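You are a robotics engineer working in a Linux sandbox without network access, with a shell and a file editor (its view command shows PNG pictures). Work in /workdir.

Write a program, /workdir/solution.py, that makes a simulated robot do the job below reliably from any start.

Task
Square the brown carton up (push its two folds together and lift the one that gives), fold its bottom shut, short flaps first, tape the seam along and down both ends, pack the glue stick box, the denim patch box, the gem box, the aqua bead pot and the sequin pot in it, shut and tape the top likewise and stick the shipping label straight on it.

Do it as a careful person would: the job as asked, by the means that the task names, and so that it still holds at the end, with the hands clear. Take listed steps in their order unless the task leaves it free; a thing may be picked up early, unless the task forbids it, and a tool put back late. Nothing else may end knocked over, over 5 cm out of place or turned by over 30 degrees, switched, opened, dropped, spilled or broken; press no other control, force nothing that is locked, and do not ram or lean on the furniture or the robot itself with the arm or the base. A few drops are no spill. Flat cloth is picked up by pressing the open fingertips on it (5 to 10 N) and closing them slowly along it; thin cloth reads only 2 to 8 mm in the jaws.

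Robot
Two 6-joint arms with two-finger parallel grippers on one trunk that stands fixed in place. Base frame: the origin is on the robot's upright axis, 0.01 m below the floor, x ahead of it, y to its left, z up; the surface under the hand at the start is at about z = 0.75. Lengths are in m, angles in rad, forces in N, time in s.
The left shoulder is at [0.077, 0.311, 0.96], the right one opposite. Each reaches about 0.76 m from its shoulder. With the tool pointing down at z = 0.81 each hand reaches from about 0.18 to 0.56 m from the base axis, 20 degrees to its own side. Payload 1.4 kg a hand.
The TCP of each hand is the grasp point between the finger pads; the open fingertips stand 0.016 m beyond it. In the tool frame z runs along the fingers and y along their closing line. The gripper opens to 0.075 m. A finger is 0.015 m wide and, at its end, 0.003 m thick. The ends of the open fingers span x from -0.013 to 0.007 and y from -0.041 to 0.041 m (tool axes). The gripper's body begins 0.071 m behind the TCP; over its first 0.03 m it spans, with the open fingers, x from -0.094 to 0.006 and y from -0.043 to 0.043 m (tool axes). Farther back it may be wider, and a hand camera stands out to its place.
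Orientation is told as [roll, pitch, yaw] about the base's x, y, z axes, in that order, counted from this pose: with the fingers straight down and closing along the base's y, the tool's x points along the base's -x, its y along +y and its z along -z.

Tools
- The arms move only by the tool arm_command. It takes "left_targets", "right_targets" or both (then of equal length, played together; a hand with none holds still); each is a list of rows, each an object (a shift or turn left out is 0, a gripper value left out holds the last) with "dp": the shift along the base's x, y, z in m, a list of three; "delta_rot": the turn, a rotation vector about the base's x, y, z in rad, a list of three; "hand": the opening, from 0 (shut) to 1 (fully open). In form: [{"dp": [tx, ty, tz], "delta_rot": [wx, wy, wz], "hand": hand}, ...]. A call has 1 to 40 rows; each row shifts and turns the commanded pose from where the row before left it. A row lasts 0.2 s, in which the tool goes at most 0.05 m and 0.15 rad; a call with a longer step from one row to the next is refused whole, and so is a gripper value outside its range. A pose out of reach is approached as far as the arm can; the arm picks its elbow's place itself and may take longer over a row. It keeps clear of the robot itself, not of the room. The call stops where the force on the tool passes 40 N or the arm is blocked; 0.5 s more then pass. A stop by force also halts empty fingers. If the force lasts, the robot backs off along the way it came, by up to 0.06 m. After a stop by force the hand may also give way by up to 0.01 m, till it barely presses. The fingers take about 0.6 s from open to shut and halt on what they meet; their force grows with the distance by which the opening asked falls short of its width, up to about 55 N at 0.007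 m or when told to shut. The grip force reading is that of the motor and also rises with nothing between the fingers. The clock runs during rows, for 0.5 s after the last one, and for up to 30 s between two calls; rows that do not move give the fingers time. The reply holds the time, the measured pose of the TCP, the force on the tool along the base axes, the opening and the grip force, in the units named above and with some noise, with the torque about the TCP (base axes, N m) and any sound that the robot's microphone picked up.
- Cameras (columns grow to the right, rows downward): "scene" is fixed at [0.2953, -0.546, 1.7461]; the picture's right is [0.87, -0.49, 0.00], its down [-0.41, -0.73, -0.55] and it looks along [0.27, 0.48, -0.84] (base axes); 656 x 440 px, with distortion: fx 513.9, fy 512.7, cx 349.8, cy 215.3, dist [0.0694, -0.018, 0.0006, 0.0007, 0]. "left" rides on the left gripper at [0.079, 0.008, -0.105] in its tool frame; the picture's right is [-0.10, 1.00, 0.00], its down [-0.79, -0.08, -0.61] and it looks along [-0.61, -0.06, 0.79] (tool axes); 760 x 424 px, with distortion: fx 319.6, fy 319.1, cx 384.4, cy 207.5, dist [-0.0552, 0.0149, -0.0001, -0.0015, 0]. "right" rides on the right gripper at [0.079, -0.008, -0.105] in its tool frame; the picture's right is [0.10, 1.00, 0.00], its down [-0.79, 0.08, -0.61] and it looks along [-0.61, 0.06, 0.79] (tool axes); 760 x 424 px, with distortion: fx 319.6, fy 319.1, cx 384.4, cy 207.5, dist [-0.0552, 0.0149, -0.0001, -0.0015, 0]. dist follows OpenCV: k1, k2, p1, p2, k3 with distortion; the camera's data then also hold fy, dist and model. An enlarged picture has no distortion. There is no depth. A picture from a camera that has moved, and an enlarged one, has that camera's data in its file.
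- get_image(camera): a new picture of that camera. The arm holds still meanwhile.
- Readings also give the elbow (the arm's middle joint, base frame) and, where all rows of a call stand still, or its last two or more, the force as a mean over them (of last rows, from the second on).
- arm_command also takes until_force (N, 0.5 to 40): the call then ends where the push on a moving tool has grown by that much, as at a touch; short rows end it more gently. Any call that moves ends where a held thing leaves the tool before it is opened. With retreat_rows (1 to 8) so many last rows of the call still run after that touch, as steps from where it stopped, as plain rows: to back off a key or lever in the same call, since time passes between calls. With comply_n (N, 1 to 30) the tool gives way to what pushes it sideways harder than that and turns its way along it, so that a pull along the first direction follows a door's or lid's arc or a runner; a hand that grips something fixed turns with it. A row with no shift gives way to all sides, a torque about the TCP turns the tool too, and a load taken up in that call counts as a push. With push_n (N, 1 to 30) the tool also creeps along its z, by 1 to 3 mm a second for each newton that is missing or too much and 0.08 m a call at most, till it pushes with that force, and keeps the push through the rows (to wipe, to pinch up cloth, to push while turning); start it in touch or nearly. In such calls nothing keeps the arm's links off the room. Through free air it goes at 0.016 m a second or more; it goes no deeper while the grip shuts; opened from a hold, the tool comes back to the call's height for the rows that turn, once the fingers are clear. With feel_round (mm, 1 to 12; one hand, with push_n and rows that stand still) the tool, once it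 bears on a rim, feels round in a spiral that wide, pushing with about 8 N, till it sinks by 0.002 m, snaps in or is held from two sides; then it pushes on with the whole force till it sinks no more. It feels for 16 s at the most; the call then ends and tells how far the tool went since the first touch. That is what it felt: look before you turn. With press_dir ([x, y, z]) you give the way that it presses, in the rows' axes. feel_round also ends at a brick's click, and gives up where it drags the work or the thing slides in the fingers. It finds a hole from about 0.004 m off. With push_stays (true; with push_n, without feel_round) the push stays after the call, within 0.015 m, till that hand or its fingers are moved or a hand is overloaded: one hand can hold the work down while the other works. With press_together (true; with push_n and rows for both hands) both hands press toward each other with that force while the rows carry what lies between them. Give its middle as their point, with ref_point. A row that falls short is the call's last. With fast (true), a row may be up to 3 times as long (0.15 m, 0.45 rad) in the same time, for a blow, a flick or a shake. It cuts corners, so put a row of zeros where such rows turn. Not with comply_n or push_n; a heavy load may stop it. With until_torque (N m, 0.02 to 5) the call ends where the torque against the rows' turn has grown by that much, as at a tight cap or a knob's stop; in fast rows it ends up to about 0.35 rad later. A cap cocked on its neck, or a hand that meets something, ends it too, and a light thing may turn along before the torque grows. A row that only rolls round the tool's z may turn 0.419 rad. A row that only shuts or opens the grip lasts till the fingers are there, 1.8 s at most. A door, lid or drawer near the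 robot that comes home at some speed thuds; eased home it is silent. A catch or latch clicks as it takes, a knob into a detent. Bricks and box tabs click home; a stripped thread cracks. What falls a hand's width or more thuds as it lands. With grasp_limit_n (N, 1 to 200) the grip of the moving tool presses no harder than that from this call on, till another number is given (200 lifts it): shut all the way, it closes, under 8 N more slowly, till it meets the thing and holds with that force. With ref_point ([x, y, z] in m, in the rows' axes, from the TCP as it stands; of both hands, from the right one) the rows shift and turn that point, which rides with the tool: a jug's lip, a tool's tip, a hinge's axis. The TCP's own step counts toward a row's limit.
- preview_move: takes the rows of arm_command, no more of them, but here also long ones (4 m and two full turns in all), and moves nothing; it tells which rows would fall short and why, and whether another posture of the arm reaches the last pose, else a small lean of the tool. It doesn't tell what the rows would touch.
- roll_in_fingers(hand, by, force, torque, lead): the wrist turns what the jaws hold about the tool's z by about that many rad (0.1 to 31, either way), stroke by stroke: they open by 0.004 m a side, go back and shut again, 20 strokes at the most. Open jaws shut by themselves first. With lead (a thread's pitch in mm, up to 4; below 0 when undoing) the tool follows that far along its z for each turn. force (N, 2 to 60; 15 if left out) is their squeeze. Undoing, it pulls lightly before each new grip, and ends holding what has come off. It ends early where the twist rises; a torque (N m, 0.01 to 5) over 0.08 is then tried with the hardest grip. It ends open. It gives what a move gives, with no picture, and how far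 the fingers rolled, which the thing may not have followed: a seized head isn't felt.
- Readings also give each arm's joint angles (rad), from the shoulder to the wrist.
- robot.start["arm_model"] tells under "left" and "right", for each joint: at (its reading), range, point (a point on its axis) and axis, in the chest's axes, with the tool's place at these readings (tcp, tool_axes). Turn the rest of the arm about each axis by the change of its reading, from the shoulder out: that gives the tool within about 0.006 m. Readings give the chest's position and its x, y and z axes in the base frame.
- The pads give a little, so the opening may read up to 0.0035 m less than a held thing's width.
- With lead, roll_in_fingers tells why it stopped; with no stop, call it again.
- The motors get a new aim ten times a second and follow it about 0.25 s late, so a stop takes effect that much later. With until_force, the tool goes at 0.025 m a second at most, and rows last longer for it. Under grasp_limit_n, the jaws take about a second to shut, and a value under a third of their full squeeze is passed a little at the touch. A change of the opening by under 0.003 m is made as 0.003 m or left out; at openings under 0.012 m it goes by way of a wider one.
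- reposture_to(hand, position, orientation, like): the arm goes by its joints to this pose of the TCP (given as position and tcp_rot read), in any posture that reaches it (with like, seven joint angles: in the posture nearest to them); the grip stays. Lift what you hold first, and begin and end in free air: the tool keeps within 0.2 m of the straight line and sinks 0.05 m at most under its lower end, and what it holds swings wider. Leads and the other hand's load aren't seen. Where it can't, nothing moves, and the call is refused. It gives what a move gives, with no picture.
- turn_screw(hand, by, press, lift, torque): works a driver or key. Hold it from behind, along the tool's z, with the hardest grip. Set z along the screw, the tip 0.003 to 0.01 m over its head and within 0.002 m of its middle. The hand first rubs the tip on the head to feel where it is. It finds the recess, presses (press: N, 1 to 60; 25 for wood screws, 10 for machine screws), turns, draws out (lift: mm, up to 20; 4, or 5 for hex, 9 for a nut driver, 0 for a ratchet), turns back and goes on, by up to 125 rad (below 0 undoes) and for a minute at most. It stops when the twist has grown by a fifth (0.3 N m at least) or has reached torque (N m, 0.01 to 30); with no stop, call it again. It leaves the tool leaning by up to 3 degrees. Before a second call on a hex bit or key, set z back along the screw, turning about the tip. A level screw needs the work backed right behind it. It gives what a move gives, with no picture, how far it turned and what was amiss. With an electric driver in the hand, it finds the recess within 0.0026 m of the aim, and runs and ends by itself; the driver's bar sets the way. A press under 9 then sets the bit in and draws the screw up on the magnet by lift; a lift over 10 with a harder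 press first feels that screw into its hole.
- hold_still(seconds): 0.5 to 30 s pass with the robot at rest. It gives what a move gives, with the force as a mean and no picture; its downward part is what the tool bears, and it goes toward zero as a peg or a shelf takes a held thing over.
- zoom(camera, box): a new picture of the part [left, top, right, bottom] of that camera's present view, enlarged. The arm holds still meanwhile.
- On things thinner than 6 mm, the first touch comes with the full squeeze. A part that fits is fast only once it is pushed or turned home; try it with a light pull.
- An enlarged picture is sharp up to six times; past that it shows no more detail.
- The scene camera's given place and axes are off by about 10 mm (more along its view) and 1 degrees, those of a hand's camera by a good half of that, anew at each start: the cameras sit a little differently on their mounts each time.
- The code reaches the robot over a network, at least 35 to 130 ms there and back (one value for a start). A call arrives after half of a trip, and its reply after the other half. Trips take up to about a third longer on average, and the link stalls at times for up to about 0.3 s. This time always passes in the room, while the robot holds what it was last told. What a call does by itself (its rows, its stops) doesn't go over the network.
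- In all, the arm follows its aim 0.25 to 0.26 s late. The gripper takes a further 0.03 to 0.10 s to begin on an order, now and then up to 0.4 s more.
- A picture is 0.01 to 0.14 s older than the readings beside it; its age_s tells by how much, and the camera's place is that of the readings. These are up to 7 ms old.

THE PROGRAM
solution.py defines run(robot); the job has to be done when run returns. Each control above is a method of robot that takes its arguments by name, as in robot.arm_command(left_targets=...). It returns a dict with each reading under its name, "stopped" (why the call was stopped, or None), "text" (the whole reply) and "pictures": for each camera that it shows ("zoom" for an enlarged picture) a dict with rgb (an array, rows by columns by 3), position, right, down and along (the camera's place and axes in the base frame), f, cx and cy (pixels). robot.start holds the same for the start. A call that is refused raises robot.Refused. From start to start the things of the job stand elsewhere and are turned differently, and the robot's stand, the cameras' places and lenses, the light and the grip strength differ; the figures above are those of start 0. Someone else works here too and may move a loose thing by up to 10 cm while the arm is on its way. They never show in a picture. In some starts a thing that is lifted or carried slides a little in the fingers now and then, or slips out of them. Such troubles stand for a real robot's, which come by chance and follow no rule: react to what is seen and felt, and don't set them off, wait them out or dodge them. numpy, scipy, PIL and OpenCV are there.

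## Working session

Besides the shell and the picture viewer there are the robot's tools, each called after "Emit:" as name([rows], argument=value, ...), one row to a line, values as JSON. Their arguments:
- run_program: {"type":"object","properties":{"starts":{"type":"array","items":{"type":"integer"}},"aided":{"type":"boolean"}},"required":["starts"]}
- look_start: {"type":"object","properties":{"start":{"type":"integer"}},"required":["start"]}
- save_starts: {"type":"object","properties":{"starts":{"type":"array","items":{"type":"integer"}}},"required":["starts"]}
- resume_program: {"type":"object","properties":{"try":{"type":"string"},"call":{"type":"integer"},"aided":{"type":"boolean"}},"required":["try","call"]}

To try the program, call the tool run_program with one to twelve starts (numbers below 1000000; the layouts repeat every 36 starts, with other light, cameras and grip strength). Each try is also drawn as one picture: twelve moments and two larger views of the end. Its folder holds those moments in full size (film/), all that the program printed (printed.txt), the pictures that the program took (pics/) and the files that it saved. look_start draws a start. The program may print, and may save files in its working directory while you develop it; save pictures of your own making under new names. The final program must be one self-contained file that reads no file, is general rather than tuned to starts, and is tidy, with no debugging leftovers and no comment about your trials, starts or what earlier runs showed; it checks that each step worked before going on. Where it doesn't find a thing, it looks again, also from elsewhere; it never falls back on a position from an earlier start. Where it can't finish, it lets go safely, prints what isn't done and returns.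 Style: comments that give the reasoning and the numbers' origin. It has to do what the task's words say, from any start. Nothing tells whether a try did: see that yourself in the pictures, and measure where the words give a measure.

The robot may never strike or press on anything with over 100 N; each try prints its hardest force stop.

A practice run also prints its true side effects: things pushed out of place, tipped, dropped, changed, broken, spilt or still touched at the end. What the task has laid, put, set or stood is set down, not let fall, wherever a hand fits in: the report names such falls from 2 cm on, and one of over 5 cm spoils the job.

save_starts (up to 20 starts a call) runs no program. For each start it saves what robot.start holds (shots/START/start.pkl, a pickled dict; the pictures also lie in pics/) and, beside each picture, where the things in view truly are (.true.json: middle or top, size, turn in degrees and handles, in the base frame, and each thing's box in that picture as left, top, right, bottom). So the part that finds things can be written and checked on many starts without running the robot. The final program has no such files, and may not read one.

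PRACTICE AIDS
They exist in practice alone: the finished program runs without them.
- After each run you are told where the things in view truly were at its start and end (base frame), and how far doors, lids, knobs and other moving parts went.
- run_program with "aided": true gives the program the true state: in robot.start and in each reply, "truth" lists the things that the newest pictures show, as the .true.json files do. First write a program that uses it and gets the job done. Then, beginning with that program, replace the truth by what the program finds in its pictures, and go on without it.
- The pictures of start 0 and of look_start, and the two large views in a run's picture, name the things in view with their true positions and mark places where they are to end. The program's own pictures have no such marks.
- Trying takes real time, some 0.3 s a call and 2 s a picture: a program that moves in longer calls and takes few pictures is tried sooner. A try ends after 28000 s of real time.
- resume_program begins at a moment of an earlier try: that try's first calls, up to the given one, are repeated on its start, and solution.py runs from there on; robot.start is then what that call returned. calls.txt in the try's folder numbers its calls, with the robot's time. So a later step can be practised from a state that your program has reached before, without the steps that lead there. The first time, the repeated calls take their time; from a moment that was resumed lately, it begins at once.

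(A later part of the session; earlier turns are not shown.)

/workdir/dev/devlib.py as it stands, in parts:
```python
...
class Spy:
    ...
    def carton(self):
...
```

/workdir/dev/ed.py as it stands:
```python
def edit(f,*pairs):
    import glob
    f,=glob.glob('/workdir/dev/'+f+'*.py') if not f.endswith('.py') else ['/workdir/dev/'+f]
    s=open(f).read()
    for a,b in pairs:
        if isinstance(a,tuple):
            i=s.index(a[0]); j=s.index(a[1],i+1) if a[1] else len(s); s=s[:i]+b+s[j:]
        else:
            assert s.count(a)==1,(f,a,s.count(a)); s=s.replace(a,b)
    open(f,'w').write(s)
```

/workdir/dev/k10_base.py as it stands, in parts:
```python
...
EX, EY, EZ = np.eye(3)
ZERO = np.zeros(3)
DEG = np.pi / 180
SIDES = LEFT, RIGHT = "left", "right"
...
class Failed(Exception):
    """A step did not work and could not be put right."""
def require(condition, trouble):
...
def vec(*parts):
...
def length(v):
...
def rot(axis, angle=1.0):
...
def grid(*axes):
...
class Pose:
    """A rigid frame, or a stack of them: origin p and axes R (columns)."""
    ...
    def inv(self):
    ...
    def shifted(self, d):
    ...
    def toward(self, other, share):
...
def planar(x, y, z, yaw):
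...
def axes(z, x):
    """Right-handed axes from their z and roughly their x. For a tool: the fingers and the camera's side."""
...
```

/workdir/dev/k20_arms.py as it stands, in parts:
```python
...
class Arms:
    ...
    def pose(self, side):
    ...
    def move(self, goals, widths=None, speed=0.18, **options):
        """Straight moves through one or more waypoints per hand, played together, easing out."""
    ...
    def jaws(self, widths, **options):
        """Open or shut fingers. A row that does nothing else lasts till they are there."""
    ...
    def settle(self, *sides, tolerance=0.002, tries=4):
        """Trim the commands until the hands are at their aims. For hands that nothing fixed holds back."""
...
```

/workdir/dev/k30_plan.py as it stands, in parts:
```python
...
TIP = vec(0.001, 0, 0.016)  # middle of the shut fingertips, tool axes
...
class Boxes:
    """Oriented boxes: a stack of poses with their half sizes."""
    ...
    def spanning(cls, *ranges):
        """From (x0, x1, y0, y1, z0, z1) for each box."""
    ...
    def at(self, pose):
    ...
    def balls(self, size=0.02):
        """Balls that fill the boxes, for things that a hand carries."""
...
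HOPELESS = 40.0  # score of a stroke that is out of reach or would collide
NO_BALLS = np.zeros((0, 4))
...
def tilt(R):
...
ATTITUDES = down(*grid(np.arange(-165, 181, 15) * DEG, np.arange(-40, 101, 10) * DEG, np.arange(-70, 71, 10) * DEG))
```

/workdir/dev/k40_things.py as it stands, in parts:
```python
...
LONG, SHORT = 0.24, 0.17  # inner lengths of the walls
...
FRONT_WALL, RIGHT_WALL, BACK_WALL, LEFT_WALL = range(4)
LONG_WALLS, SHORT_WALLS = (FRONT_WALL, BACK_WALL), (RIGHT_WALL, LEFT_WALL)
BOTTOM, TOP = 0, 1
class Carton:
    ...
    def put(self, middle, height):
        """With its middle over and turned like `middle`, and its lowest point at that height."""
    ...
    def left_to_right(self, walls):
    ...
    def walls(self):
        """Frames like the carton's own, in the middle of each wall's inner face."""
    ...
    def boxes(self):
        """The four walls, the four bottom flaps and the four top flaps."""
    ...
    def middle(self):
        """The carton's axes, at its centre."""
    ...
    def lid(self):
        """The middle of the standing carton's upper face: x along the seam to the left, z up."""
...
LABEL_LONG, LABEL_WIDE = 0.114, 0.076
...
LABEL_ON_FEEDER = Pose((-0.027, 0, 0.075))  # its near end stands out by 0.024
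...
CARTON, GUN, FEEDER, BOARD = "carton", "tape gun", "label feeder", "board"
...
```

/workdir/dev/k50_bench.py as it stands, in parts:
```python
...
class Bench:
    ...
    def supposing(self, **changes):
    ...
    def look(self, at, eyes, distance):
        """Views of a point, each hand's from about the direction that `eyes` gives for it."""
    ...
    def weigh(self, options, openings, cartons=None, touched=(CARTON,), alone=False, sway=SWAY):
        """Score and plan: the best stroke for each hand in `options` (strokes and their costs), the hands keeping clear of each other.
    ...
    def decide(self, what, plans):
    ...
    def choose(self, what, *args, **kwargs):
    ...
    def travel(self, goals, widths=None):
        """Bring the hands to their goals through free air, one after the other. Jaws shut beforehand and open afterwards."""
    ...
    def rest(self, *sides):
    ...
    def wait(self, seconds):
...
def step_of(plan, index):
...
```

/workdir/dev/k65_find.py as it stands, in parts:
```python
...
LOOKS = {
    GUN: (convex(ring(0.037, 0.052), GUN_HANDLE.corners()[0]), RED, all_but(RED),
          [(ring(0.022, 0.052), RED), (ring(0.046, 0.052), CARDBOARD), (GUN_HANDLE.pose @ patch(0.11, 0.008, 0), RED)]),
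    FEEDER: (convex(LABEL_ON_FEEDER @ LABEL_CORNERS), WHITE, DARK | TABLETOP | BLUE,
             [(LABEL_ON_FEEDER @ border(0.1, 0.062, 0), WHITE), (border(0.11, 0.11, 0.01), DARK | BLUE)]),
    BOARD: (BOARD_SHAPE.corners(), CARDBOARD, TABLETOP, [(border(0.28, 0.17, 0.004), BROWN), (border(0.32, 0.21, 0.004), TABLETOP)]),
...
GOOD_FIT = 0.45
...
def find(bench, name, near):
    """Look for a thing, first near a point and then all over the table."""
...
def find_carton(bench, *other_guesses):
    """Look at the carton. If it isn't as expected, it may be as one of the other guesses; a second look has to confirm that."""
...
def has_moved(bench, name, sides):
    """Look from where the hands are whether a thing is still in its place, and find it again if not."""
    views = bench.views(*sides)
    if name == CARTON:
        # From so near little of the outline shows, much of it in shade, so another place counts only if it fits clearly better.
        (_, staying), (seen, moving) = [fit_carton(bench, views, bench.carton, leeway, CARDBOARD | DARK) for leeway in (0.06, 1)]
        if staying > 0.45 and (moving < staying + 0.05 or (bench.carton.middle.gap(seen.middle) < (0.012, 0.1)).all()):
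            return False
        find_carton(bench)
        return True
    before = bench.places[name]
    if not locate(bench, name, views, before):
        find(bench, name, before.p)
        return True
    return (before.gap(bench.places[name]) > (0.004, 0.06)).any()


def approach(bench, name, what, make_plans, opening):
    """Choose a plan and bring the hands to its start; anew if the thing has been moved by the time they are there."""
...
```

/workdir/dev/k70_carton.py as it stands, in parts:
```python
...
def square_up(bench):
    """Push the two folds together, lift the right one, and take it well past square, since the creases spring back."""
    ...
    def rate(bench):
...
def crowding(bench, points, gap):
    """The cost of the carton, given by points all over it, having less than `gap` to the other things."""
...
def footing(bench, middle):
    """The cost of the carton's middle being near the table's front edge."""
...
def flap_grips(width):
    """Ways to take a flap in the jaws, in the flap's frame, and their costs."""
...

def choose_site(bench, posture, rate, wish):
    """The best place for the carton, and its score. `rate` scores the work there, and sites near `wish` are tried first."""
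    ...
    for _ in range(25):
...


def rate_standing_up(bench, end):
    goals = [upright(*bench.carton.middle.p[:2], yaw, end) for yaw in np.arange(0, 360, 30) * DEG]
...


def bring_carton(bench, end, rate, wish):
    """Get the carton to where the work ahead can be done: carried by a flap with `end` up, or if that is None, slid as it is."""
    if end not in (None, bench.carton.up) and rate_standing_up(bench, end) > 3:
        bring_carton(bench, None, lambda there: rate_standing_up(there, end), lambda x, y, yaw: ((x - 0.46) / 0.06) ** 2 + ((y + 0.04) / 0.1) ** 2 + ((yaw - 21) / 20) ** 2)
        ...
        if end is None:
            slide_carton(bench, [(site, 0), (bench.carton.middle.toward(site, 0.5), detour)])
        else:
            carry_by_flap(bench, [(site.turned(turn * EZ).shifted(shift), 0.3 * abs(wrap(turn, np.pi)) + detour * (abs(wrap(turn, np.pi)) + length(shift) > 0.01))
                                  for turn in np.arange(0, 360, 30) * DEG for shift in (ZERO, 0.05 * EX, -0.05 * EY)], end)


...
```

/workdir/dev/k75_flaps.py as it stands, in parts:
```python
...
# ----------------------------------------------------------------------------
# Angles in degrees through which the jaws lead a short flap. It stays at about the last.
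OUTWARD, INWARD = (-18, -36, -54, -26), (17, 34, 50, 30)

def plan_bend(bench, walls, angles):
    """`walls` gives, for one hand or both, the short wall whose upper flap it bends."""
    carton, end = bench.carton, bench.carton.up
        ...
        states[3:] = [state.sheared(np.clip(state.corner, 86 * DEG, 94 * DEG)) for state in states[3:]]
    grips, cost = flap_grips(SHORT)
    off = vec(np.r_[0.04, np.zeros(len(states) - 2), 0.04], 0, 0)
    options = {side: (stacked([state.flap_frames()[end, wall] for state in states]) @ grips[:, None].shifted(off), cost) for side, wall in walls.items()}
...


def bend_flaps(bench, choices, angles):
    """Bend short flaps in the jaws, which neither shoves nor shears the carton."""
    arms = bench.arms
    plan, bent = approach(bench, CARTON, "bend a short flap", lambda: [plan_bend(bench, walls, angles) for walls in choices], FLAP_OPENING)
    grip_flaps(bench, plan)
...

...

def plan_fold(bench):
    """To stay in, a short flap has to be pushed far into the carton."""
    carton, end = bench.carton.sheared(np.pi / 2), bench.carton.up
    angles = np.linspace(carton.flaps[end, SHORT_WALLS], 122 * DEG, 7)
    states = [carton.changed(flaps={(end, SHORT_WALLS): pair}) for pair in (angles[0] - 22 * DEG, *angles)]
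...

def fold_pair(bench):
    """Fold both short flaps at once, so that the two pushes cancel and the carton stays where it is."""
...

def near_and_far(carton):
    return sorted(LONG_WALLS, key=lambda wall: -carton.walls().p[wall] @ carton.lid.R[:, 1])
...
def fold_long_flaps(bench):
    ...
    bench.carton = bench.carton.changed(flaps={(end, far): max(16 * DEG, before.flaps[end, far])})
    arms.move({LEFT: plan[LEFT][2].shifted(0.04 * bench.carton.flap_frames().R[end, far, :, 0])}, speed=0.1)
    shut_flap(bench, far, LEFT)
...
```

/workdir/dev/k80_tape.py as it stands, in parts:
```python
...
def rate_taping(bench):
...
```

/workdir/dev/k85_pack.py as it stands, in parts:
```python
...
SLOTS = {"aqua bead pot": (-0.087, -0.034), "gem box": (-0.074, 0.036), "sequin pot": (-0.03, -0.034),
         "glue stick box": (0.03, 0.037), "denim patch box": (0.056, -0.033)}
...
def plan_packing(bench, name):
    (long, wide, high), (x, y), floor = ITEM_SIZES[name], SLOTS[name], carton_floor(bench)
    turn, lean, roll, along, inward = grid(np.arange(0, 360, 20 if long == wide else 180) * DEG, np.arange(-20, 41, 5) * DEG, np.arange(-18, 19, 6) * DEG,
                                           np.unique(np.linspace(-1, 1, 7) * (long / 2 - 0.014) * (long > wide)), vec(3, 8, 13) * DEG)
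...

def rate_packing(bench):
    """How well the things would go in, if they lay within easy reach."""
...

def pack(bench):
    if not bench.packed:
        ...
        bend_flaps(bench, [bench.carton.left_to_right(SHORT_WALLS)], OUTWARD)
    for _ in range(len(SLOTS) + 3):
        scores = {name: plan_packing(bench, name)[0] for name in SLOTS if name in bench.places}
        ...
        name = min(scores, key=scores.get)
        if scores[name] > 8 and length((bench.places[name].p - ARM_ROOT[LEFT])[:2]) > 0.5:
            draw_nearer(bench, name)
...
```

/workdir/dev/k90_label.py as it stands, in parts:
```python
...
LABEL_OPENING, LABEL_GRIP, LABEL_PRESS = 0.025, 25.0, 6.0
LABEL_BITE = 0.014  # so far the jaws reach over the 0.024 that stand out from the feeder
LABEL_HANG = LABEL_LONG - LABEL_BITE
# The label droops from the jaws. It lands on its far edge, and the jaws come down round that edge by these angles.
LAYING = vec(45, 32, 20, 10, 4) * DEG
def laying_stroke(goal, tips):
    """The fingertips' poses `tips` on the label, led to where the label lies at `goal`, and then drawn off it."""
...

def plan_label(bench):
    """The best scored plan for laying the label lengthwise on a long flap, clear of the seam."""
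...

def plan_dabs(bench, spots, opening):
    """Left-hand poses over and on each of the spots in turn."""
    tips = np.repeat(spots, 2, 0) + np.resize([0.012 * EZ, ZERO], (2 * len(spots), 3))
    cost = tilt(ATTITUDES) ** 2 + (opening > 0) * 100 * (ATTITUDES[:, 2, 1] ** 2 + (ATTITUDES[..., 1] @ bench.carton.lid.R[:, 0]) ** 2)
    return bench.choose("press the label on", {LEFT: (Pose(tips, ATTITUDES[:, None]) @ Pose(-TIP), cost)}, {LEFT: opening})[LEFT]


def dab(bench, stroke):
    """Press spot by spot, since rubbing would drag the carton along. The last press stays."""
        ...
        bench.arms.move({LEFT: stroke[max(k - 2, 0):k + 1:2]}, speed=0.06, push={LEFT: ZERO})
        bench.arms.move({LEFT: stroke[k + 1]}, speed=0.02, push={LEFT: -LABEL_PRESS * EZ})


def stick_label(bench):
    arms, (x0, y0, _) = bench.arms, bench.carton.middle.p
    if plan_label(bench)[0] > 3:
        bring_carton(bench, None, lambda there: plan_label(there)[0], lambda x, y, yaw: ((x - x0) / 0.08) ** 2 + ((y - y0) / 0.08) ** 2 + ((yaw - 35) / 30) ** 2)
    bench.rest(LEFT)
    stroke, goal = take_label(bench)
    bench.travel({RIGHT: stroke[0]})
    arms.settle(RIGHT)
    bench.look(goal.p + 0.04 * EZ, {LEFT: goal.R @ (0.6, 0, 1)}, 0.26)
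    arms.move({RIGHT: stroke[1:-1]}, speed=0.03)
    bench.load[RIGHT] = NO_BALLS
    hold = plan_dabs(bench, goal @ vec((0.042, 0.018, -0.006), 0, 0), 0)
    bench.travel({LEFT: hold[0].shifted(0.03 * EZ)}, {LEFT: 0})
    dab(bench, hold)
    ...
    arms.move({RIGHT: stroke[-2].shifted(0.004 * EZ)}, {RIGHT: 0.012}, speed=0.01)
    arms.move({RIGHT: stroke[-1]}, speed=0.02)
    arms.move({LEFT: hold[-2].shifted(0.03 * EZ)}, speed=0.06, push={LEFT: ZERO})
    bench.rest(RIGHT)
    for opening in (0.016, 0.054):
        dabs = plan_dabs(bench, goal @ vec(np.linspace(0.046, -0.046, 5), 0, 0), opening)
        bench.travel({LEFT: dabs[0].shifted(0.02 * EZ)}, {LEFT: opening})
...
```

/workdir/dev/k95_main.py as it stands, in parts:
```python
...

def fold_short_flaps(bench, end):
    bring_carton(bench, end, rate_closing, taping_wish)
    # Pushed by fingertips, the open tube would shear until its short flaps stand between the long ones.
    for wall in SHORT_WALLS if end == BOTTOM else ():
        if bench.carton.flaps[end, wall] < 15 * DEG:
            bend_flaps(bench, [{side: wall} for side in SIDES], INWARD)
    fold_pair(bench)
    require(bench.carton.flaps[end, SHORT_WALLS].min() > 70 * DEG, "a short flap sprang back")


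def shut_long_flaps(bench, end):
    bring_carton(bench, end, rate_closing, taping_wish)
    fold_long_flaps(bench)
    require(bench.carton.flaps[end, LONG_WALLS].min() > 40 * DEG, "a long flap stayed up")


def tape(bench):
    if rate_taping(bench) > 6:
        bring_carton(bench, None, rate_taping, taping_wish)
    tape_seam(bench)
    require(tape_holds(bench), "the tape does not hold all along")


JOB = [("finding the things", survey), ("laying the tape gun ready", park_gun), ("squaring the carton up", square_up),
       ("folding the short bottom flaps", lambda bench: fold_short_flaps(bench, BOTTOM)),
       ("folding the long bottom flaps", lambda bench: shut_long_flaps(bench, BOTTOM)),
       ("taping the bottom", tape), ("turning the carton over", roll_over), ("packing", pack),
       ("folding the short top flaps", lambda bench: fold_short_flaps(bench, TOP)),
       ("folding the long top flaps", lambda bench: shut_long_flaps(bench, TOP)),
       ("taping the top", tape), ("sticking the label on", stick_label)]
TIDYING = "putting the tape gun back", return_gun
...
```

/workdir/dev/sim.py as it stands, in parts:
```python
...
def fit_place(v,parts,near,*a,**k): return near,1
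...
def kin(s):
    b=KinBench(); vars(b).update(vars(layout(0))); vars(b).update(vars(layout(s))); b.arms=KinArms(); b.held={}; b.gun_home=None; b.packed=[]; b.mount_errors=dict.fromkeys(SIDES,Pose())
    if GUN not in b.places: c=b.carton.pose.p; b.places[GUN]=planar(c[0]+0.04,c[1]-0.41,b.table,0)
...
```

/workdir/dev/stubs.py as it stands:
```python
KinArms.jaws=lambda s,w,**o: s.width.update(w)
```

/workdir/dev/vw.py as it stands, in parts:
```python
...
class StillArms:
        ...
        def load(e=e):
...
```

```bash
cd /workdir && cat > /tmp/e2.py <<'E'
exec(open('/workdir/dev/ed.py').read())
edit('k75',('''# Angles in degrees through which the jaws lead a short flap. It stays at about the last.
OUTWARD, INWARD = (-18, -36, -54, -26), (17, 34, 50, 30)''','''# Angles in degrees through which the jaws lead a flap. It stays at about the last.
OUTWARD, INWARD, APART = (-18, -36, -54, -26), (17, 34, 50, 30), (-4, -14, -24, -8)'''),
('the short wall whose upper flap it bends','the wall whose upper flap it bends'),
('grips, cost = flap_grips(SHORT)\n    off = vec(np.r_[0.04, np.zeros(len(states) - 2), 0.04], 0, 0)','grips, cost = flap_grips(LONG if FRONT_WALL in walls.values() else SHORT)\n    off = vec(np.r_[0.045, np.zeros(len(states) - 2), 0.045], 0, 0)'),
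('"""Bend short flaps in the jaws,','"""Bend flaps in the jaws,'),('"bend a short flap"','"bend a flap"'),
('def plan_fold(bench):','def plan_fold(bench, depth):'),('122 * DEG, 7)','depth, 7)'),
(('def fold_pair','def near_and_far'),'''def fold_pair(bench, depth):
    """Fold both short flaps at once, so that the two pushes cancel and the carton stays where it is."""
    arms = bench.arms
    plan, frames, folded = approach(bench, CARTON, "fold the short flaps", lambda: [plan_fold(bench, depth)], 0)
    before = bench.carton
    for k, force in enumerate((0, 2, 3, 4, 4.5, 5, 6), 1):  # a short flap's crease yields at 4.8 N
        arms.move(step_of(plan, k), speed=0.06, push={side: force * frames[side].R[k, :, 2] for side in SIDES})
        if sum((arms.aim[side].p - arms.pose(side).p) @ frames[side].R[k, :, 2] for side in SIDES) > 0.035:
            break  # a long flap is in their way
    else:
        bench.carton = folded
        bench.wait(30)
    arms.move({side: plan[side][k:0:-1] for side in SIDES}, speed=0.1, push=dict.fromkeys(SIDES, ZERO))
    find_carton(bench, before)


'''),
('plan[LEFT][2].shifted(0.04 *','plan[LEFT][2].shifted(0.05 *'))
edit('k70',(('def choose_site','def rate_standing_up'),'''def site_cost(bench, sites, posture):
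    points = sites[..., None] @ bench.carton.put(posture, bench.table).boxes().balls(0.03)[:, :3]
    return crowding(bench, points, 0.035) + footing(bench, sites.p)


def choose_site(bench, posture, rate, wish):
    """The best place for the carton, and its score. `rate` scores the work there, and sites near `wish` are tried first."""
    x, y, yaw = grid(np.arange(0.34, 0.55, 0.02), np.arange(-0.24, 0.15, 0.02), np.arange(-27, 64, 5) * DEG)
    sites = planar(x, y, 0, yaw)
    cramped = site_cost(bench, sites, posture)
    costs, best = wish(x, y, yaw / DEG) + cramped, (HOPELESS, None, None)
    for _ in range(25):
        k = costs.argmin()
        if costs[k] + 2 > best[0]:
            break
        score = rate(bench.supposing(carton=bench.carton.put(sites[k] @ posture, bench.table)))
        best = min(best, (costs[k] + score, sites[k] @ posture, score + cramped[k]), key=lambda scored: scored[0])
        costs += min(score, 4) * np.exp(-(length(vec(x - x[k], y - y[k], 0.25 * (yaw - yaw[k]))) / 0.03) ** 2)
    require(best[1] is not None, "there is no room for the carton")
    return best[1:]


def wish_to_stay(bench):
    (x0, y0, _), yaw0 = bench.carton.middle.p, bench.carton.lid.yaw / DEG - 90
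    return lambda x, y, yaw: ((x - x0) / 0.08) ** 2 + ((y - y0) / 0.08) ** 2 + ((yaw - yaw0) / 30) ** 2


'''),
('''    if end not in (None, bench.carton.up) and rate_standing_up''','''    if end is not None and bench.carton.flaps[end].min() > 25 * DEG:
        end = None
    if end not in (None, bench.carton.up) and rate_standing_up'''))
edit('k95',(('def fold_short_flaps','def tape('),'''def fold_short_flaps(bench, end):
    if bench.carton.up is None:
        square_up(bench)
        bring_carton(bench, end, rate_closing, taping_wish)
    # One that is more than some 15 degrees short of level jams the long flaps.
    for depth, enough in ((125, 77), (130, 77), (130, 74), (None, 72)):
        if bench.carton.flaps[end, SHORT_WALLS].min() > enough * DEG:
            return
        require(depth, "a short flap springs back")
        if plan_fold(bench, depth * DEG)[0] > 5:
            bring_carton(bench, end, lambda there: plan_fold(there, depth * DEG)[0], wish_to_stay(bench))
        was_jammed = depth > 125 and bench.carton.flaps[end, SHORT_WALLS].min() < 45 * DEG
        if bench.carton.flaps[end, LONG_WALLS].max() > (1 if was_jammed else 7) * DEG and bench.carton.flaps[end, SHORT_WALLS].min() < 15 * DEG:
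            bend_flaps(bench, [dict(zip(SIDES, LONG_WALLS[::order])) for order in (1, -1)], APART)
        # Pushed by fingertips, the open tube would shear until its short flaps stand between the long ones.
        for wall in SHORT_WALLS if end == BOTTOM else ():
            if bench.carton.flaps[end, wall] < 15 * DEG:
                bend_flaps(bench, [{side: wall} for side in SIDES], INWARD)
        fold_pair(bench, depth * DEG)


def shut_long_flaps(bench, end):
    if bench.carton.flaps[end, LONG_WALLS].max() < 20 * DEG and bench.carton.flaps[end, SHORT_WALLS].min() < 72 * DEG:
        fold_short_flaps(bench, end)
    bring_carton(bench, end, rate_closing, taping_wish)
    fold_long_flaps(bench)
    require(bench.carton.flaps[end, LONG_WALLS].min() > 40 * DEG, "a long flap stayed up")


'''),('rate_taping(bench) > 6','rate_taping(bench) > 4'))
edit('k85',('np.arange(-18, 19, 6) * DEG,','np.linspace(-1, 1, 7) * (12 if long == wide else 18) * DEG,\n                                          '),
('scores[name] > 8 and','scores[name] > 4 and'))
edit('k90',(('def plan_label','def plan_dabs'),'''def label_places(bench):
    """Lengthwise on a long flap, clear of the seam."""
    return [bench.carton.lid @ planar(0, y, 0, turn) for y in (-0.044, 0.044) for turn in (0, np.pi)]


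def plan_taking_label(bench):
    """The best scored plan for taking the label in a grip with which it can also be laid."""
    slant, face = grid(np.arange(-50, 51, 5) * DEG, (-1, 1))
    tips = Pose(vec(LABEL_BITE - LABEL_LONG / 2, -0.022 * np.sin(slant), 0), rot(EZ, slant) @ axes(EX, face[:, None] * EY))
    pitched = Pose(tips.p, rot(EY, LABEL_PITCH) @ tips.R)[:, None].shifted([(-0.04, 0, 0.004), ZERO, (-0.015, 0, 0.075)])
    taking, plans = bench.places[FEEDER] @ LABEL_ON_FEEDER @ pitched @ Pose(-TIP), []
    for goal in label_places(bench):
        laying = laying_stroke(goal, tips)
        strokes = Pose(np.hstack([taking.p, laying.p]), np.hstack([taking.R, laying.R]))
        plans.append(bench.weigh({RIGHT: (strokes, 2 * slant**2)}, {RIGHT: 0.012}, touched=(CARTON, FEEDER), alone=True))
    return min(plans, key=lambda scored: scored[0])


def plan_laying(bench, goal):
    score, plan = bench.supposing(load=dict.fromkeys(SIDES, NO_BALLS)).weigh({RIGHT: (laying_stroke(goal, bench.label_grip)[None], 0)}, {RIGHT: 0.012}, alone=True)
    return score, (plan, goal)


def look_at_feeder(bench, eyes):
    """The feeder's place as the label on it shows it; None if no label is there."""
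    label = bench.places[FEEDER] @ LABEL_ON_FEEDER
    views = sum((bench.look(label.p, {RIGHT: label.R @ eye}, 0.24) for eye in eyes), [])
    place, quality = fit_place(views, LOOKS[FEEDER][0], bench.places[FEEDER], *LOOKS[FEEDER][1:3], height=0.004)
    return place if quality > GOOD_FIT else None


def take_label(bench):
    """Pinch the label off its feeder."""
    arms, eyes = bench.arms, ((-0.7, 0.7, 1), (-0.7, -0.7, 1), (-1, 0, 0.5))
    place = look_at_feeder(bench, eyes)
    if place is None:
        find(bench, FEEDER, bench.places[FEEDER].p)
        raise Failed("the label was not where it had been seen")
    bench.places[FEEDER], label = place, place @ LABEL_ON_FEEDER
    stroke = bench.decide("take the label", [plan_taking_label(bench)])[RIGHT]
    bench.travel({RIGHT: stroke[0]}, {RIGHT: LABEL_OPENING})
    arms.move({RIGHT: stroke[0].toward(stroke[1], 0.5)}, speed=0.04)
    arms.settle(RIGHT)
    arms.move({RIGHT: stroke[1]}, speed=0.03)
    arms.settle(RIGHT, tries=2)
    arms.jaws({RIGHT: 0}, grasp_limit_n=LABEL_GRIP)
    bench.label_grip = Pose(label.inv() @ arms.pose(RIGHT) @ TIP * (1, 1, 0), rot(-EY, LABEL_PITCH) @ (label.inv() @ stroke[1]).R)
    arms.move({RIGHT: stroke[2]}, speed=0.04)
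    bench.load[RIGHT] = HANGING_LABEL.at(stroke[1].inv() @ label).balls()
    bench.views(RIGHT)


'''),
('LABEL_HANG = LABEL_LONG - LABEL_BITE\n','''LABEL_PITCH = 15 * DEG  # level fingers would bring the wrist onto the table
LABEL_HANG = LABEL_LONG - LABEL_BITE
HANGING_LABEL = Boxes.spanning((-0.04, 0.05, -0.035, 0.035, -0.004, 0.004)).at(Pose(-0.02 * EZ, rot(EY, 25 * DEG)))
'''),
('[0.012 * EZ, ZERO]','[0.022 * EZ, ZERO]'),
('{LEFT: opening})[LEFT]','{LEFT: opening}, sway=0.03)[LEFT]'),
('''        bench.arms.move({LEFT: stroke[k + 1]}, speed=0.02,''','''        bench.arms.move({LEFT: stroke[k + 1]}, speed=0.03,'''),
(('def stick_label','    arms.move({RIGHT: stroke[1:-1]}'),'''def stick_label(bench):
    arms = bench.arms
    if bench.label_grip is None:
        if plan_taking_label(bench)[0] > 3:
            bring_carton(bench, None, lambda there: plan_taking_label(there)[0], wish_to_stay(bench))
        bench.rest(LEFT)
        take_label(bench)
    plan, goal = approach(bench, CARTON, "stick the label on", lambda: [plan_laying(bench, goal) for goal in label_places(bench)], 0)
    stroke = plan[RIGHT]
    arms.settle(RIGHT)
'''),
('''    arms.move({RIGHT: stroke[-1]}, speed=0.02)
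''','''    arms.move({RIGHT: stroke[-1]}, speed=0.02)
    bench.label_grip = None
'''))
E
python3 /tmp/e2.py; grep -n "__getitem__" -A4 dev/k10*.py | head; dev/J "LAST=12" 0; time dev/S 2,12 2 7 | cut -c1-900
```

```text
97:    def __getitem__(self, index):
98-        return Pose(self.p[index], self.R[index])
99-
100-    def __len__(self):
101-        return self.shape[0]
Traceback (most recent call last):
  File "/workdir/dev/sim.py", line 42, in <module>
    step(b); m=b.carton.middle.p
    ~~~~^^^
  File "/workdir/dev/k70_carton.py", line 55, in square_up
    bring_carton(bench, None, rate, lambda x, y, yaw: ((x - 0.44) / 0.06) ** 2 + ((y + 0.08) / 0.1) ** 2 + ((yaw - 10) / 20) ** 2)
    ~~~~~~~~~~~~^^^^^^^^^^^^^^^^^^^^^^^^^^^^^^^^^^^^^^^^^^^^^^^^^^^^^^^^^^^^^^^^^^^^^^^^^^^^^^^^^^^^^^^^^^^^^^^^^^^^^^^^^^^^^^^^^^
  File "/workdir/dev/k70_carton.py", line 223, in bring_carton
    site, score = choose_site(bench, posture, rate, wish)
                  ~~~~~~~~~~~^^^^^^^^^^^^^^^^^^^^^^^^^^^^
  File "/workdir/dev/k70_carton.py", line 192, in choose_site
    cramped = site_cost(bench, sites, posture)
  File "/workdir/dev/k70_carton.py", line 184, in site_cost
    points = sites[..., None] @ bench.carton.put(posture, bench.table).boxes().balls(0.03)[:, :3]
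             ~~~~~~~~~~~~~~~~~^~~~~~~~~~~~~~~~~~~~~~~~~~~~~~~~~~~~~~~~~~~~~~~~~~~~~~~~~~~~~~~~~~~
  File "/workdir/dev/k10_base.py", line 95, in __matmul__
    return self.p + apply(self.R, other)
                    ~~~~~^^^^^^^^^^^^^^^
  File "/workdir/dev/k10_base.py", line 50, in apply
    return np.einsum("...ij,...j->...i", matrix, np.asarray(v, float))
           ~~~~~~~~~^^^^^^^^^^^^^^^^^^^^^^^^^^^^^^^^^^^^^^^^^^^^^^^^^^
ValueError: operands could not be broadcast together with remapped shapes [original->remapped]: (4180,3,3,3)->(4180,3,3,3) (162,3)->(162,newaxis,3) 
Traceback (most recent call last):
  File "/workdir/dev/sim.py", line 42, in <module>
    step(b); m=b.carton.middle.p
    ~~~~^^^
  File "/workdir/dev/k95_main.py", line 53, in <lambda>
    ("folding the short bottom flaps", lambda bench: fold_short_flaps(bench, BOTTOM)),
                                                     ~~~~~~~~~~~~~~~~^^^^^^^^^^^^^^^
  File "/workdir/dev/k95_main.py", line 19, in fold_short_flaps
    bring_carton(bench, end, rate_closing, taping_wish)
    ~~~~~~~~~~~~^^^^^^^^^^^^^^^^^^^^^^^^^^^^^^^^^^^^^^^
  File "/workdir/dev/k70_carton.py", line 223, in bring_carton
    site, score = choose_site(bench, posture, rate, wish)
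                  ~~~~~~~~~~~^^^^^^^^^^^^^^^^^^^^^^^^^^^^
  File "/workdir/dev/k70_carton.py", line 192, in choose_site
    cramped = site_cost(bench, sites, posture)
  File "/workdir/dev/k70_carton.py", line 184, in site_cost
    points = sites[..., None] @ bench.carton.put(posture, bench.table).boxes().balls(0.03)[:, :3]
             ~~~~~~~~~~~~~~~~~^~~~~~~~~~~~~~~~~~~~~~~~~~~~~~~~~~~~~~~~~~~~~~~~~~~~~~~~~~~~~~~~~~~
  File "/workdir/dev/k10_base.py", line 95, in __matmul__
    return self.p + apply(self.R, other)
                    ~~~~~^^^^^^^^^^^^^^^
  File "/workdir/dev/k10_base.py", line 50, in apply
    return np.einsum("...ij,...j->...i", matrix, np.asarray(v, float))
           ~~~~~~~~~^^^^^^^^^^^^^^^^^^^^^^^^^^^^^^^^^^^^^^^^^^^^^^^^^^
ValueError: operands could not be broadcast together with remapped shapes [original->remapped]: (4180,3,3,3)->(4180,3,3,3) (162,3)->(162,newaxis,3) 
real	0m3.883s
user	0m4.970s
sys	0m0.253s
```

```bash
cd /workdir && cat > /tmp/e2.py <<'E'
exec(open('/workdir/dev/ed.py').read())
edit('k70',(('def site_cost','def choose_site'),''),
('''    cramped = site_cost(bench, sites, posture)
    costs, best = wish(x, y, yaw / DEG) + cramped, (HOPELESS, None, None)''','''    cramped = crowding(bench, sites[:, None] @ bench.carton.put(posture, bench.table).boxes().balls(0.03)[:, :3], 0.035)
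    costs, best = wish(x, y, yaw / DEG) + cramped + footing(bench, sites.p), (HOPELESS, None)'''),
('score + cramped[k]), key','score, cramped[k]), key'),
('"""The best place for the carton, and its score. `rate`','"""The best place for the carton, its score and how cramped it is. `rate`'),
('site, score = choose_site(','site, score, cramped = choose_site('),
('site, 0.5), detour)])','site, 0.5), detour + cramped)])'),
('+ detour * (abs(wrap','+ (detour + cramped) * (abs(wrap'))
E
python3 /tmp/e2.py; dev/J "LAST=12" 0; time dev/S 2,12 2 7 | cut -c1-900
```

```text
Traceback (most recent call last):
  File "/workdir/dev/sim.py", line 42, in <module>
    step(b); m=b.carton.middle.p
    ~~~~^^^
  File "/workdir/dev/k90_label.py", line 90, in stick_label
    if bench.label_grip is None:
       ^^^^^^^^^^^^^^^^
AttributeError: 'KinBench' object has no attribute 'label_grip'
Traceback (most recent call last):
  File "/workdir/dev/sim.py", line 42, in <module>
    step(b); m=b.carton.middle.p
    ~~~~^^^
  File "/workdir/dev/k90_label.py", line 90, in stick_label
    if bench.label_grip is None:
       ^^^^^^^^^^^^^^^^
AttributeError: 'KinBench' object has no attribute 'label_grip'
real	1m9.717s
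user	2m11.954s
sys	0m1.060s
```

```bash
cd /workdir && sed -i 's/b.packed=\[\];/b.packed=[]; b.label_grip=None;/' dev/sim.py && time dev/S 2,12 2 7 16 1 31 4 | cut -c1-700
```

```text
1 slide:0.2 squar-up:1.8 | carry:1.7 bend-flap:0.2 bend-flap:1.5 fold-short-flaps:1.0 (0.44,-0.04,48)| fold-long-flap:0.3 shut-long-flap:0.1 shut-long-flap:0.2 (0.44,-0.04,48)| take-tape-gun:0.0 tape-seam:1.8 | turn-over:2.3 | carry:0.7 bend-flap:0.1 pack-glue-stick-box:0.3 pack-sequi-pot:0.4 pack-denim-patch-box:0.6 pack-gem-box:0.6 pack-aqua-bead-pot:1.0 (0.42,-0.00,38)| fold-short-flaps:0.8 | carry:0.1 fold-long-flap:0.6 shut-long-flap:0.3 shut-long-flap:0.1 (0.44,-0.00,58)| take-tape-gun:0.0 tape-seam:3.0 | take-label:2.1 stick-label-on:0.6 press-label-on:0.0 press-label-on:0.2 press-label-on:0.2 | take-tape-gun:0.0 | T1041 cpu66
2 squar-up:1.8 | carry:1.4 bend-flap:1.5 bend-flap:0.2 fold-short-flaps:1.1 (0.44,-0.04,48)| fold-long-flap:0.3 shut-long-flap:0.1 shut-long-flap:0.2 (0.44,-0.04,48)| take-tape-gun:0.0 tape-seam:1.7 | turn-over:2.2 | carry:0.7 bend-flap:0.1 pack-glue-stick-box:0.3 pack-gem-box:0.5 pack-denim-patch-box:0.6 pack-aqua-bead-pot:1.0 pack-sequi-pot:2.5 (0.42,-0.00,38)| fold-short-flaps:0.8 | carry:0.2 fold-long-flap:0.6 shut-long-flap:0.2 shut-long-flap:0.1 (0.44,0.04,58)| take-tape-gun:0.0 tape-seam:2.9 | take-label:0.7 stick-label-on:0.6 press-label-on:0.1 press-label-on:0.2 press-label-on:0.2 | take-tape-gun:0.0 | T1006 cpu61
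4 squar-up:2.0 | carry:1.4 bend-flap:0.5 bend-flap:0.2 fold-short-flaps:1.0 (0.44,-0.12,38)| fold-long-flap:0.3 shut-long-flap:0.1 shut-long-flap:0.3 (0.44,-0.12,38)| take-tape-gun:0.0 tape-seam:1.7 | turn-over:2.5 | carry:2.5 bend-flap:0.4 pack-gem-box:0.5 pack-aqua-bead-pot:1.0 pack-sequi-pot:3.5 reach-denim-patch-box:0.0 pack-denim-patch-box:6.5! reach-glue-stick-box:0.3 reach-glue-stick-box:0.0 pack-glue-stick-box:7.6! (0.42,-0.08,48)| fold-short-flaps:1.7 | carry:0.3 fold-long-flap:0.3 shut-long-flap:0.1 shut-long-flap:0.2 (0.44,-0.12,38)| take-tape-gun:0.0 tape-seam:2.5 | take-label:0.6 stick-label-on:0.6 press-label-on:15.3! press-label-on:2.0 press-label-on:2.0 | take-tape-gun:0.0 | 
7 slide:1.2 squar-up:1.8 | carry:1.4 bend-flap:1.5 bend-flap:0.2 fold-short-flaps:1.0 (0.44,-0.04,48)| fold-long-flap:0.3 shut-long-flap:0.1 shut-long-flap:0.2 (0.44,-0.04,48)| take-tape-gun:0.0 tape-seam:1.8 | turn-over:2.3 | carry:0.7 bend-flap:0.1 pack-glue-stick-box:0.3 pack-sequi-pot:0.4 pack-denim-patch-box:0.6 pack-gem-box:0.6 pack-aqua-bead-pot:1.0 (0.42,-0.00,38)| fold-short-flaps:0.8 | carry:0.1 fold-long-flap:0.6 shut-long-flap:0.3 shut-long-flap:0.1 (0.44,-0.00,58)| take-tape-gun:0.0 tape-seam:3.1 | take-label:2.1 stick-label-on:0.6 press-label-on:0.1 press-label-on:0.2 press-label-on:0.2 | take-tape-gun:0.0 | T1058 cpu66
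16 squar-up:1.8 | carry:1.3 bend-flap:1.5 bend-flap:0.2 fold-short-flaps:2.8 (0.44,-0.04,48)| fold-long-flap:0.3 shut-long-flap:0.1 shut-long-flap:0.2 (0.44,-0.04,48)| take-tape-gun:0.0 tape-seam:1.7 | turn-over:2.2 | carry:0.7 bend-flap:0.1 pack-glue-stick-box:0.3 pack-sequi-pot:0.4 pack-gem-box:0.5 pack-denim-patch-box:0.6 pack-aqua-bead-pot:1.0 (0.42,-0.00,38)| fold-short-flaps:0.8 | carry:0.2 fold-long-flap:0.6 shut-long-flap:0.3 shut-long-flap:0.1 (0.44,-0.00,58)| take-tape-gun:0.0 tape-seam:2.3 | take-label:1.5 stick-label-on:0.5 press-label-on:0.0 press-label-on:0.2 press-label-on:0.2 | take-tape-gun:0.0 | T1019 cpu45
31 slide:0.0 squar-up:1.3 | carry:1.2 bend-flap:1.5 bend-flap:0.3 fold-short-flaps:2.8 (0.44,-0.04,48)| fold-long-flap:0.3 shut-long-flap:0.1 shut-long-flap:0.2 (0.44,-0.04,48)| take-tape-gun:0.0 tape-seam:1.7 | turn-over:2.2 | carry:0.7 bend-flap:0.1 pack-glue-stick-box:0.3 pack-sequi-pot:0.4 pack-gem-box:0.5 pack-denim-patch-box:0.6 pack-aqua-bead-pot:1.0 (0.42,-0.00,38)| fold-short-flaps:0.8 | carry:0.1 fold-long-flap:0.3 shut-long-flap:0.2 shut-long-flap:0.2 (0.44,-0.08,43)| take-tape-gun:0.0 tape-seam:2.1 | take-label:2.4 stick-label-on:0.3 press-label-on:0.1 press-label-on:0.4 press-label-on:0.4 | take-tape-gun:0.0 | T1038 cpu46
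real	2m47.439s
user	5m15.709s
sys	0m2.760s
```

```bash
cd /workdir && cat > /tmp/e2.py <<'E'
exec(open('/workdir/dev/ed.py').read())
edit('k90',(('def plan_laying','def look_at_feeder'),'''def dabs(goal, places, opening):
    """Ways for the left hand to come over and onto each of the places along the label in turn, and their costs."""
    tips = goal @ vec(np.repeat(places, 2), 0, np.resize((0.022, 0), 2 * len(places)))
    crosswise = ATTITUDES[:, 2, 1] ** 2 + (ATTITUDES[..., 1] @ goal.R[:, 0]) ** 2
    return Pose(tips, ATTITUDES[:, None]) @ Pose(-TIP), tilt(ATTITUDES) ** 2 + (opening > 0) * 100 * crosswise


def plan_laying(bench, goal):
    bench, stroke = bench.supposing(load=dict.fromkeys(SIDES, NO_BALLS)), laying_stroke(goal, bench.label_grip)
    score, plan = bench.weigh({RIGHT: (stroke[None], 0)}, {RIGHT: 0.012}, alone=True)
    more, hold = bench.weigh({RIGHT: (stroke[None, [-2] * 5 + [-1]], 0), LEFT: dabs(goal, (0.042, 0.018, -0.006), 0)}, {RIGHT: 0.012, LEFT: 0}, sway=0.03)
    return score + more, (plan, goal, hold[LEFT])


'''),(('def plan_dabs','def dab('),''),
('plan, goal = approach','plan, goal, hold = approach'),
('    hold = plan_dabs(bench, goal @ vec((0.042, 0.018, -0.006), 0, 0), 0)\n',''),
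(('        dabs = plan_dabs','    find_carton(bench)'),'''        row = bench.choose("press the label on", {LEFT: dabs(goal, np.linspace(0.046, -0.046, 5), opening)}, {LEFT: opening})[LEFT]
        bench.travel({LEFT: row[0].shifted(0.02 * EZ)}, {LEFT: opening})
        dab(bench, row)
        arms.move({LEFT: row[-2].shifted(0.02 * EZ)}, speed=0.06, push={LEFT: ZERO})
'''))
edit('k85',(('def rate_packing','def pack('),'''def rate_putting(bench, name):
    """How well a thing would go in, if it lay within easy reach."""
    return plan_packing(bench.supposing(places={name: planar(0.42, 0.38, bench.table + 0.05, np.pi / 2)}), name)[0]


def rate_packing(bench):
    return plan_bend(bench, bench.carton.left_to_right(SHORT_WALLS), OUTWARD)[0] + sum(rate_putting(bench, name) for name in SLOTS) / 2


'''),('if scores[name] > 4 and length','if scores[name] > rate_putting(bench, name) + 3 and length'),('range(len(SLOTS) + 3)','range(2 * len(SLOTS))'))
E
python3 /tmp/e2.py; dev/J "LAST=12" 0; python3 dev/dry.py 2 | tail -2; time dev/S 7,12 4 0 | cut -c1-700
```

```text
> STEP 0 #0 t=0
dry calls 3 worst margin (np.float64(0.188), 2, 'right', array([ 0.292, -0.019,  0.973]))
0 carry:0.7 bend-flap:0.6 pack-denim-patch-box:0.6 pack-gem-box:0.6 pack-glue-stick-box:0.7 pack-aqua-bead-pot:1.0 pack-sequi-pot:2.9 (0.40,-0.04,58)| fold-short-flaps:3.1 | carry:0.1 fold-long-flap:0.3 shut-long-flap:0.2 shut-long-flap:0.2 (0.44,-0.08,43)| take-tape-gun:0.0 tape-seam:2.4 | take-label:0.6 stick-label-on:2.4 press-label-on:0.4 press-label-on:0.4 | take-tape-gun:0.0 | T1013 cpu40
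4 carry:2.5 bend-flap:0.4 pack-gem-box:0.5 pack-aqua-bead-pot:1.0 pack-sequi-pot:3.5 pack-denim-patch-box:6.8! reach-glue-stick-box:0.3 pack-glue-stick-box:7.9! (0.42,-0.08,48)| fold-short-flaps:1.7 | carry:0.3 fold-long-flap:0.3 shut-long-flap:0.1 shut-long-flap:0.2 (0.44,-0.12,38)| take-tape-gun:0.0 tape-seam:2.5 | take-label:0.6 stick-label-on:15.8! press-label-on:2.0 press-label-on:2.0 | take-tape-gun:0.0 | T1034 cpu34
real	0m40.917s
user	1m14.348s
sys	0m0.845s
```

```bash
cd /workdir && cat > /tmp/e2.py <<'E'
exec(open('/workdir/dev/ed.py').read())
edit('k90',('def look_at_feeder','''def grip_on_label(bench, hand):
    tips = (bench.places[FEEDER] @ LABEL_ON_FEEDER).inv() @ hand @ Pose(TIP)
    return Pose(tips.p * (1, 1, 0), rot(-EY, LABEL_PITCH) @ tips.R)


def rate_labelling(bench):
    score, plan = plan_taking_label(bench)
    holding = bench.supposing(label_grip=grip_on_label(bench, plan[RIGHT][1]))
    return score + min(plan_laying(holding, goal)[0] for goal in label_places(bench))


def look_at_feeder'''),
(('    bench.label_grip = Pose(label.inv()','    arms.move({RIGHT: stroke[2]}'),'    bench.label_grip = grip_on_label(bench, arms.pose(RIGHT))\n'),
('plan_taking_label(bench)[0] > 3:','rate_labelling(bench) > 6:'),('lambda there: plan_taking_label(there)[0]','rate_labelling'))
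E
python3 /tmp/e2.py; dev/J "LAST=12" 0; python3 dev/dry.py 2 | tail -3; dev/S 11,12 4 | cut -c1-700; (nohup dev/S 2,12 $(seq 0 35) > /tmp/all.txt 2>&1 &)
```

```text
['self.reply = self.robot.arm_command(**{side + "_targets": rows[side] for side in rows}, **options)', 'r = f(**k); self.n += 1; self._note(r)', "P=s.P[side]; s.P[side]=G['Pose'](P.p+row['dp'],G['rot'](row['delta_rot'])@P.R)", "KeyError: 'dp'"]
> STEP 0 #0 t=0
dry calls 3 worst margin (np.float64(0.188), 2, 'right', array([ 0.292, -0.019,  0.973]))
4 slide:0.5 take-label:0.6 stick-label-on:1.4 press-label-on:2.4 press-label-on:2.4 m-0.06!| take-tape-gun:0.0 | T1052 cpu36
```

```bash
cd /workdir && sed -i "s/row\['dp'\]/row.get('dp',[0,0,0.])/g; s/row\['delta_rot'\]/row.get('delta_rot',[0,0,0.])/g" dev/dry.py; python3 dev/dry.py 2 | tail -2
```

```text
> GAVE UP 0
dry calls 413 worst margin (np.float64(0.009), 376, 'right', array([ 0.258, -0.053,  1.143]))
```

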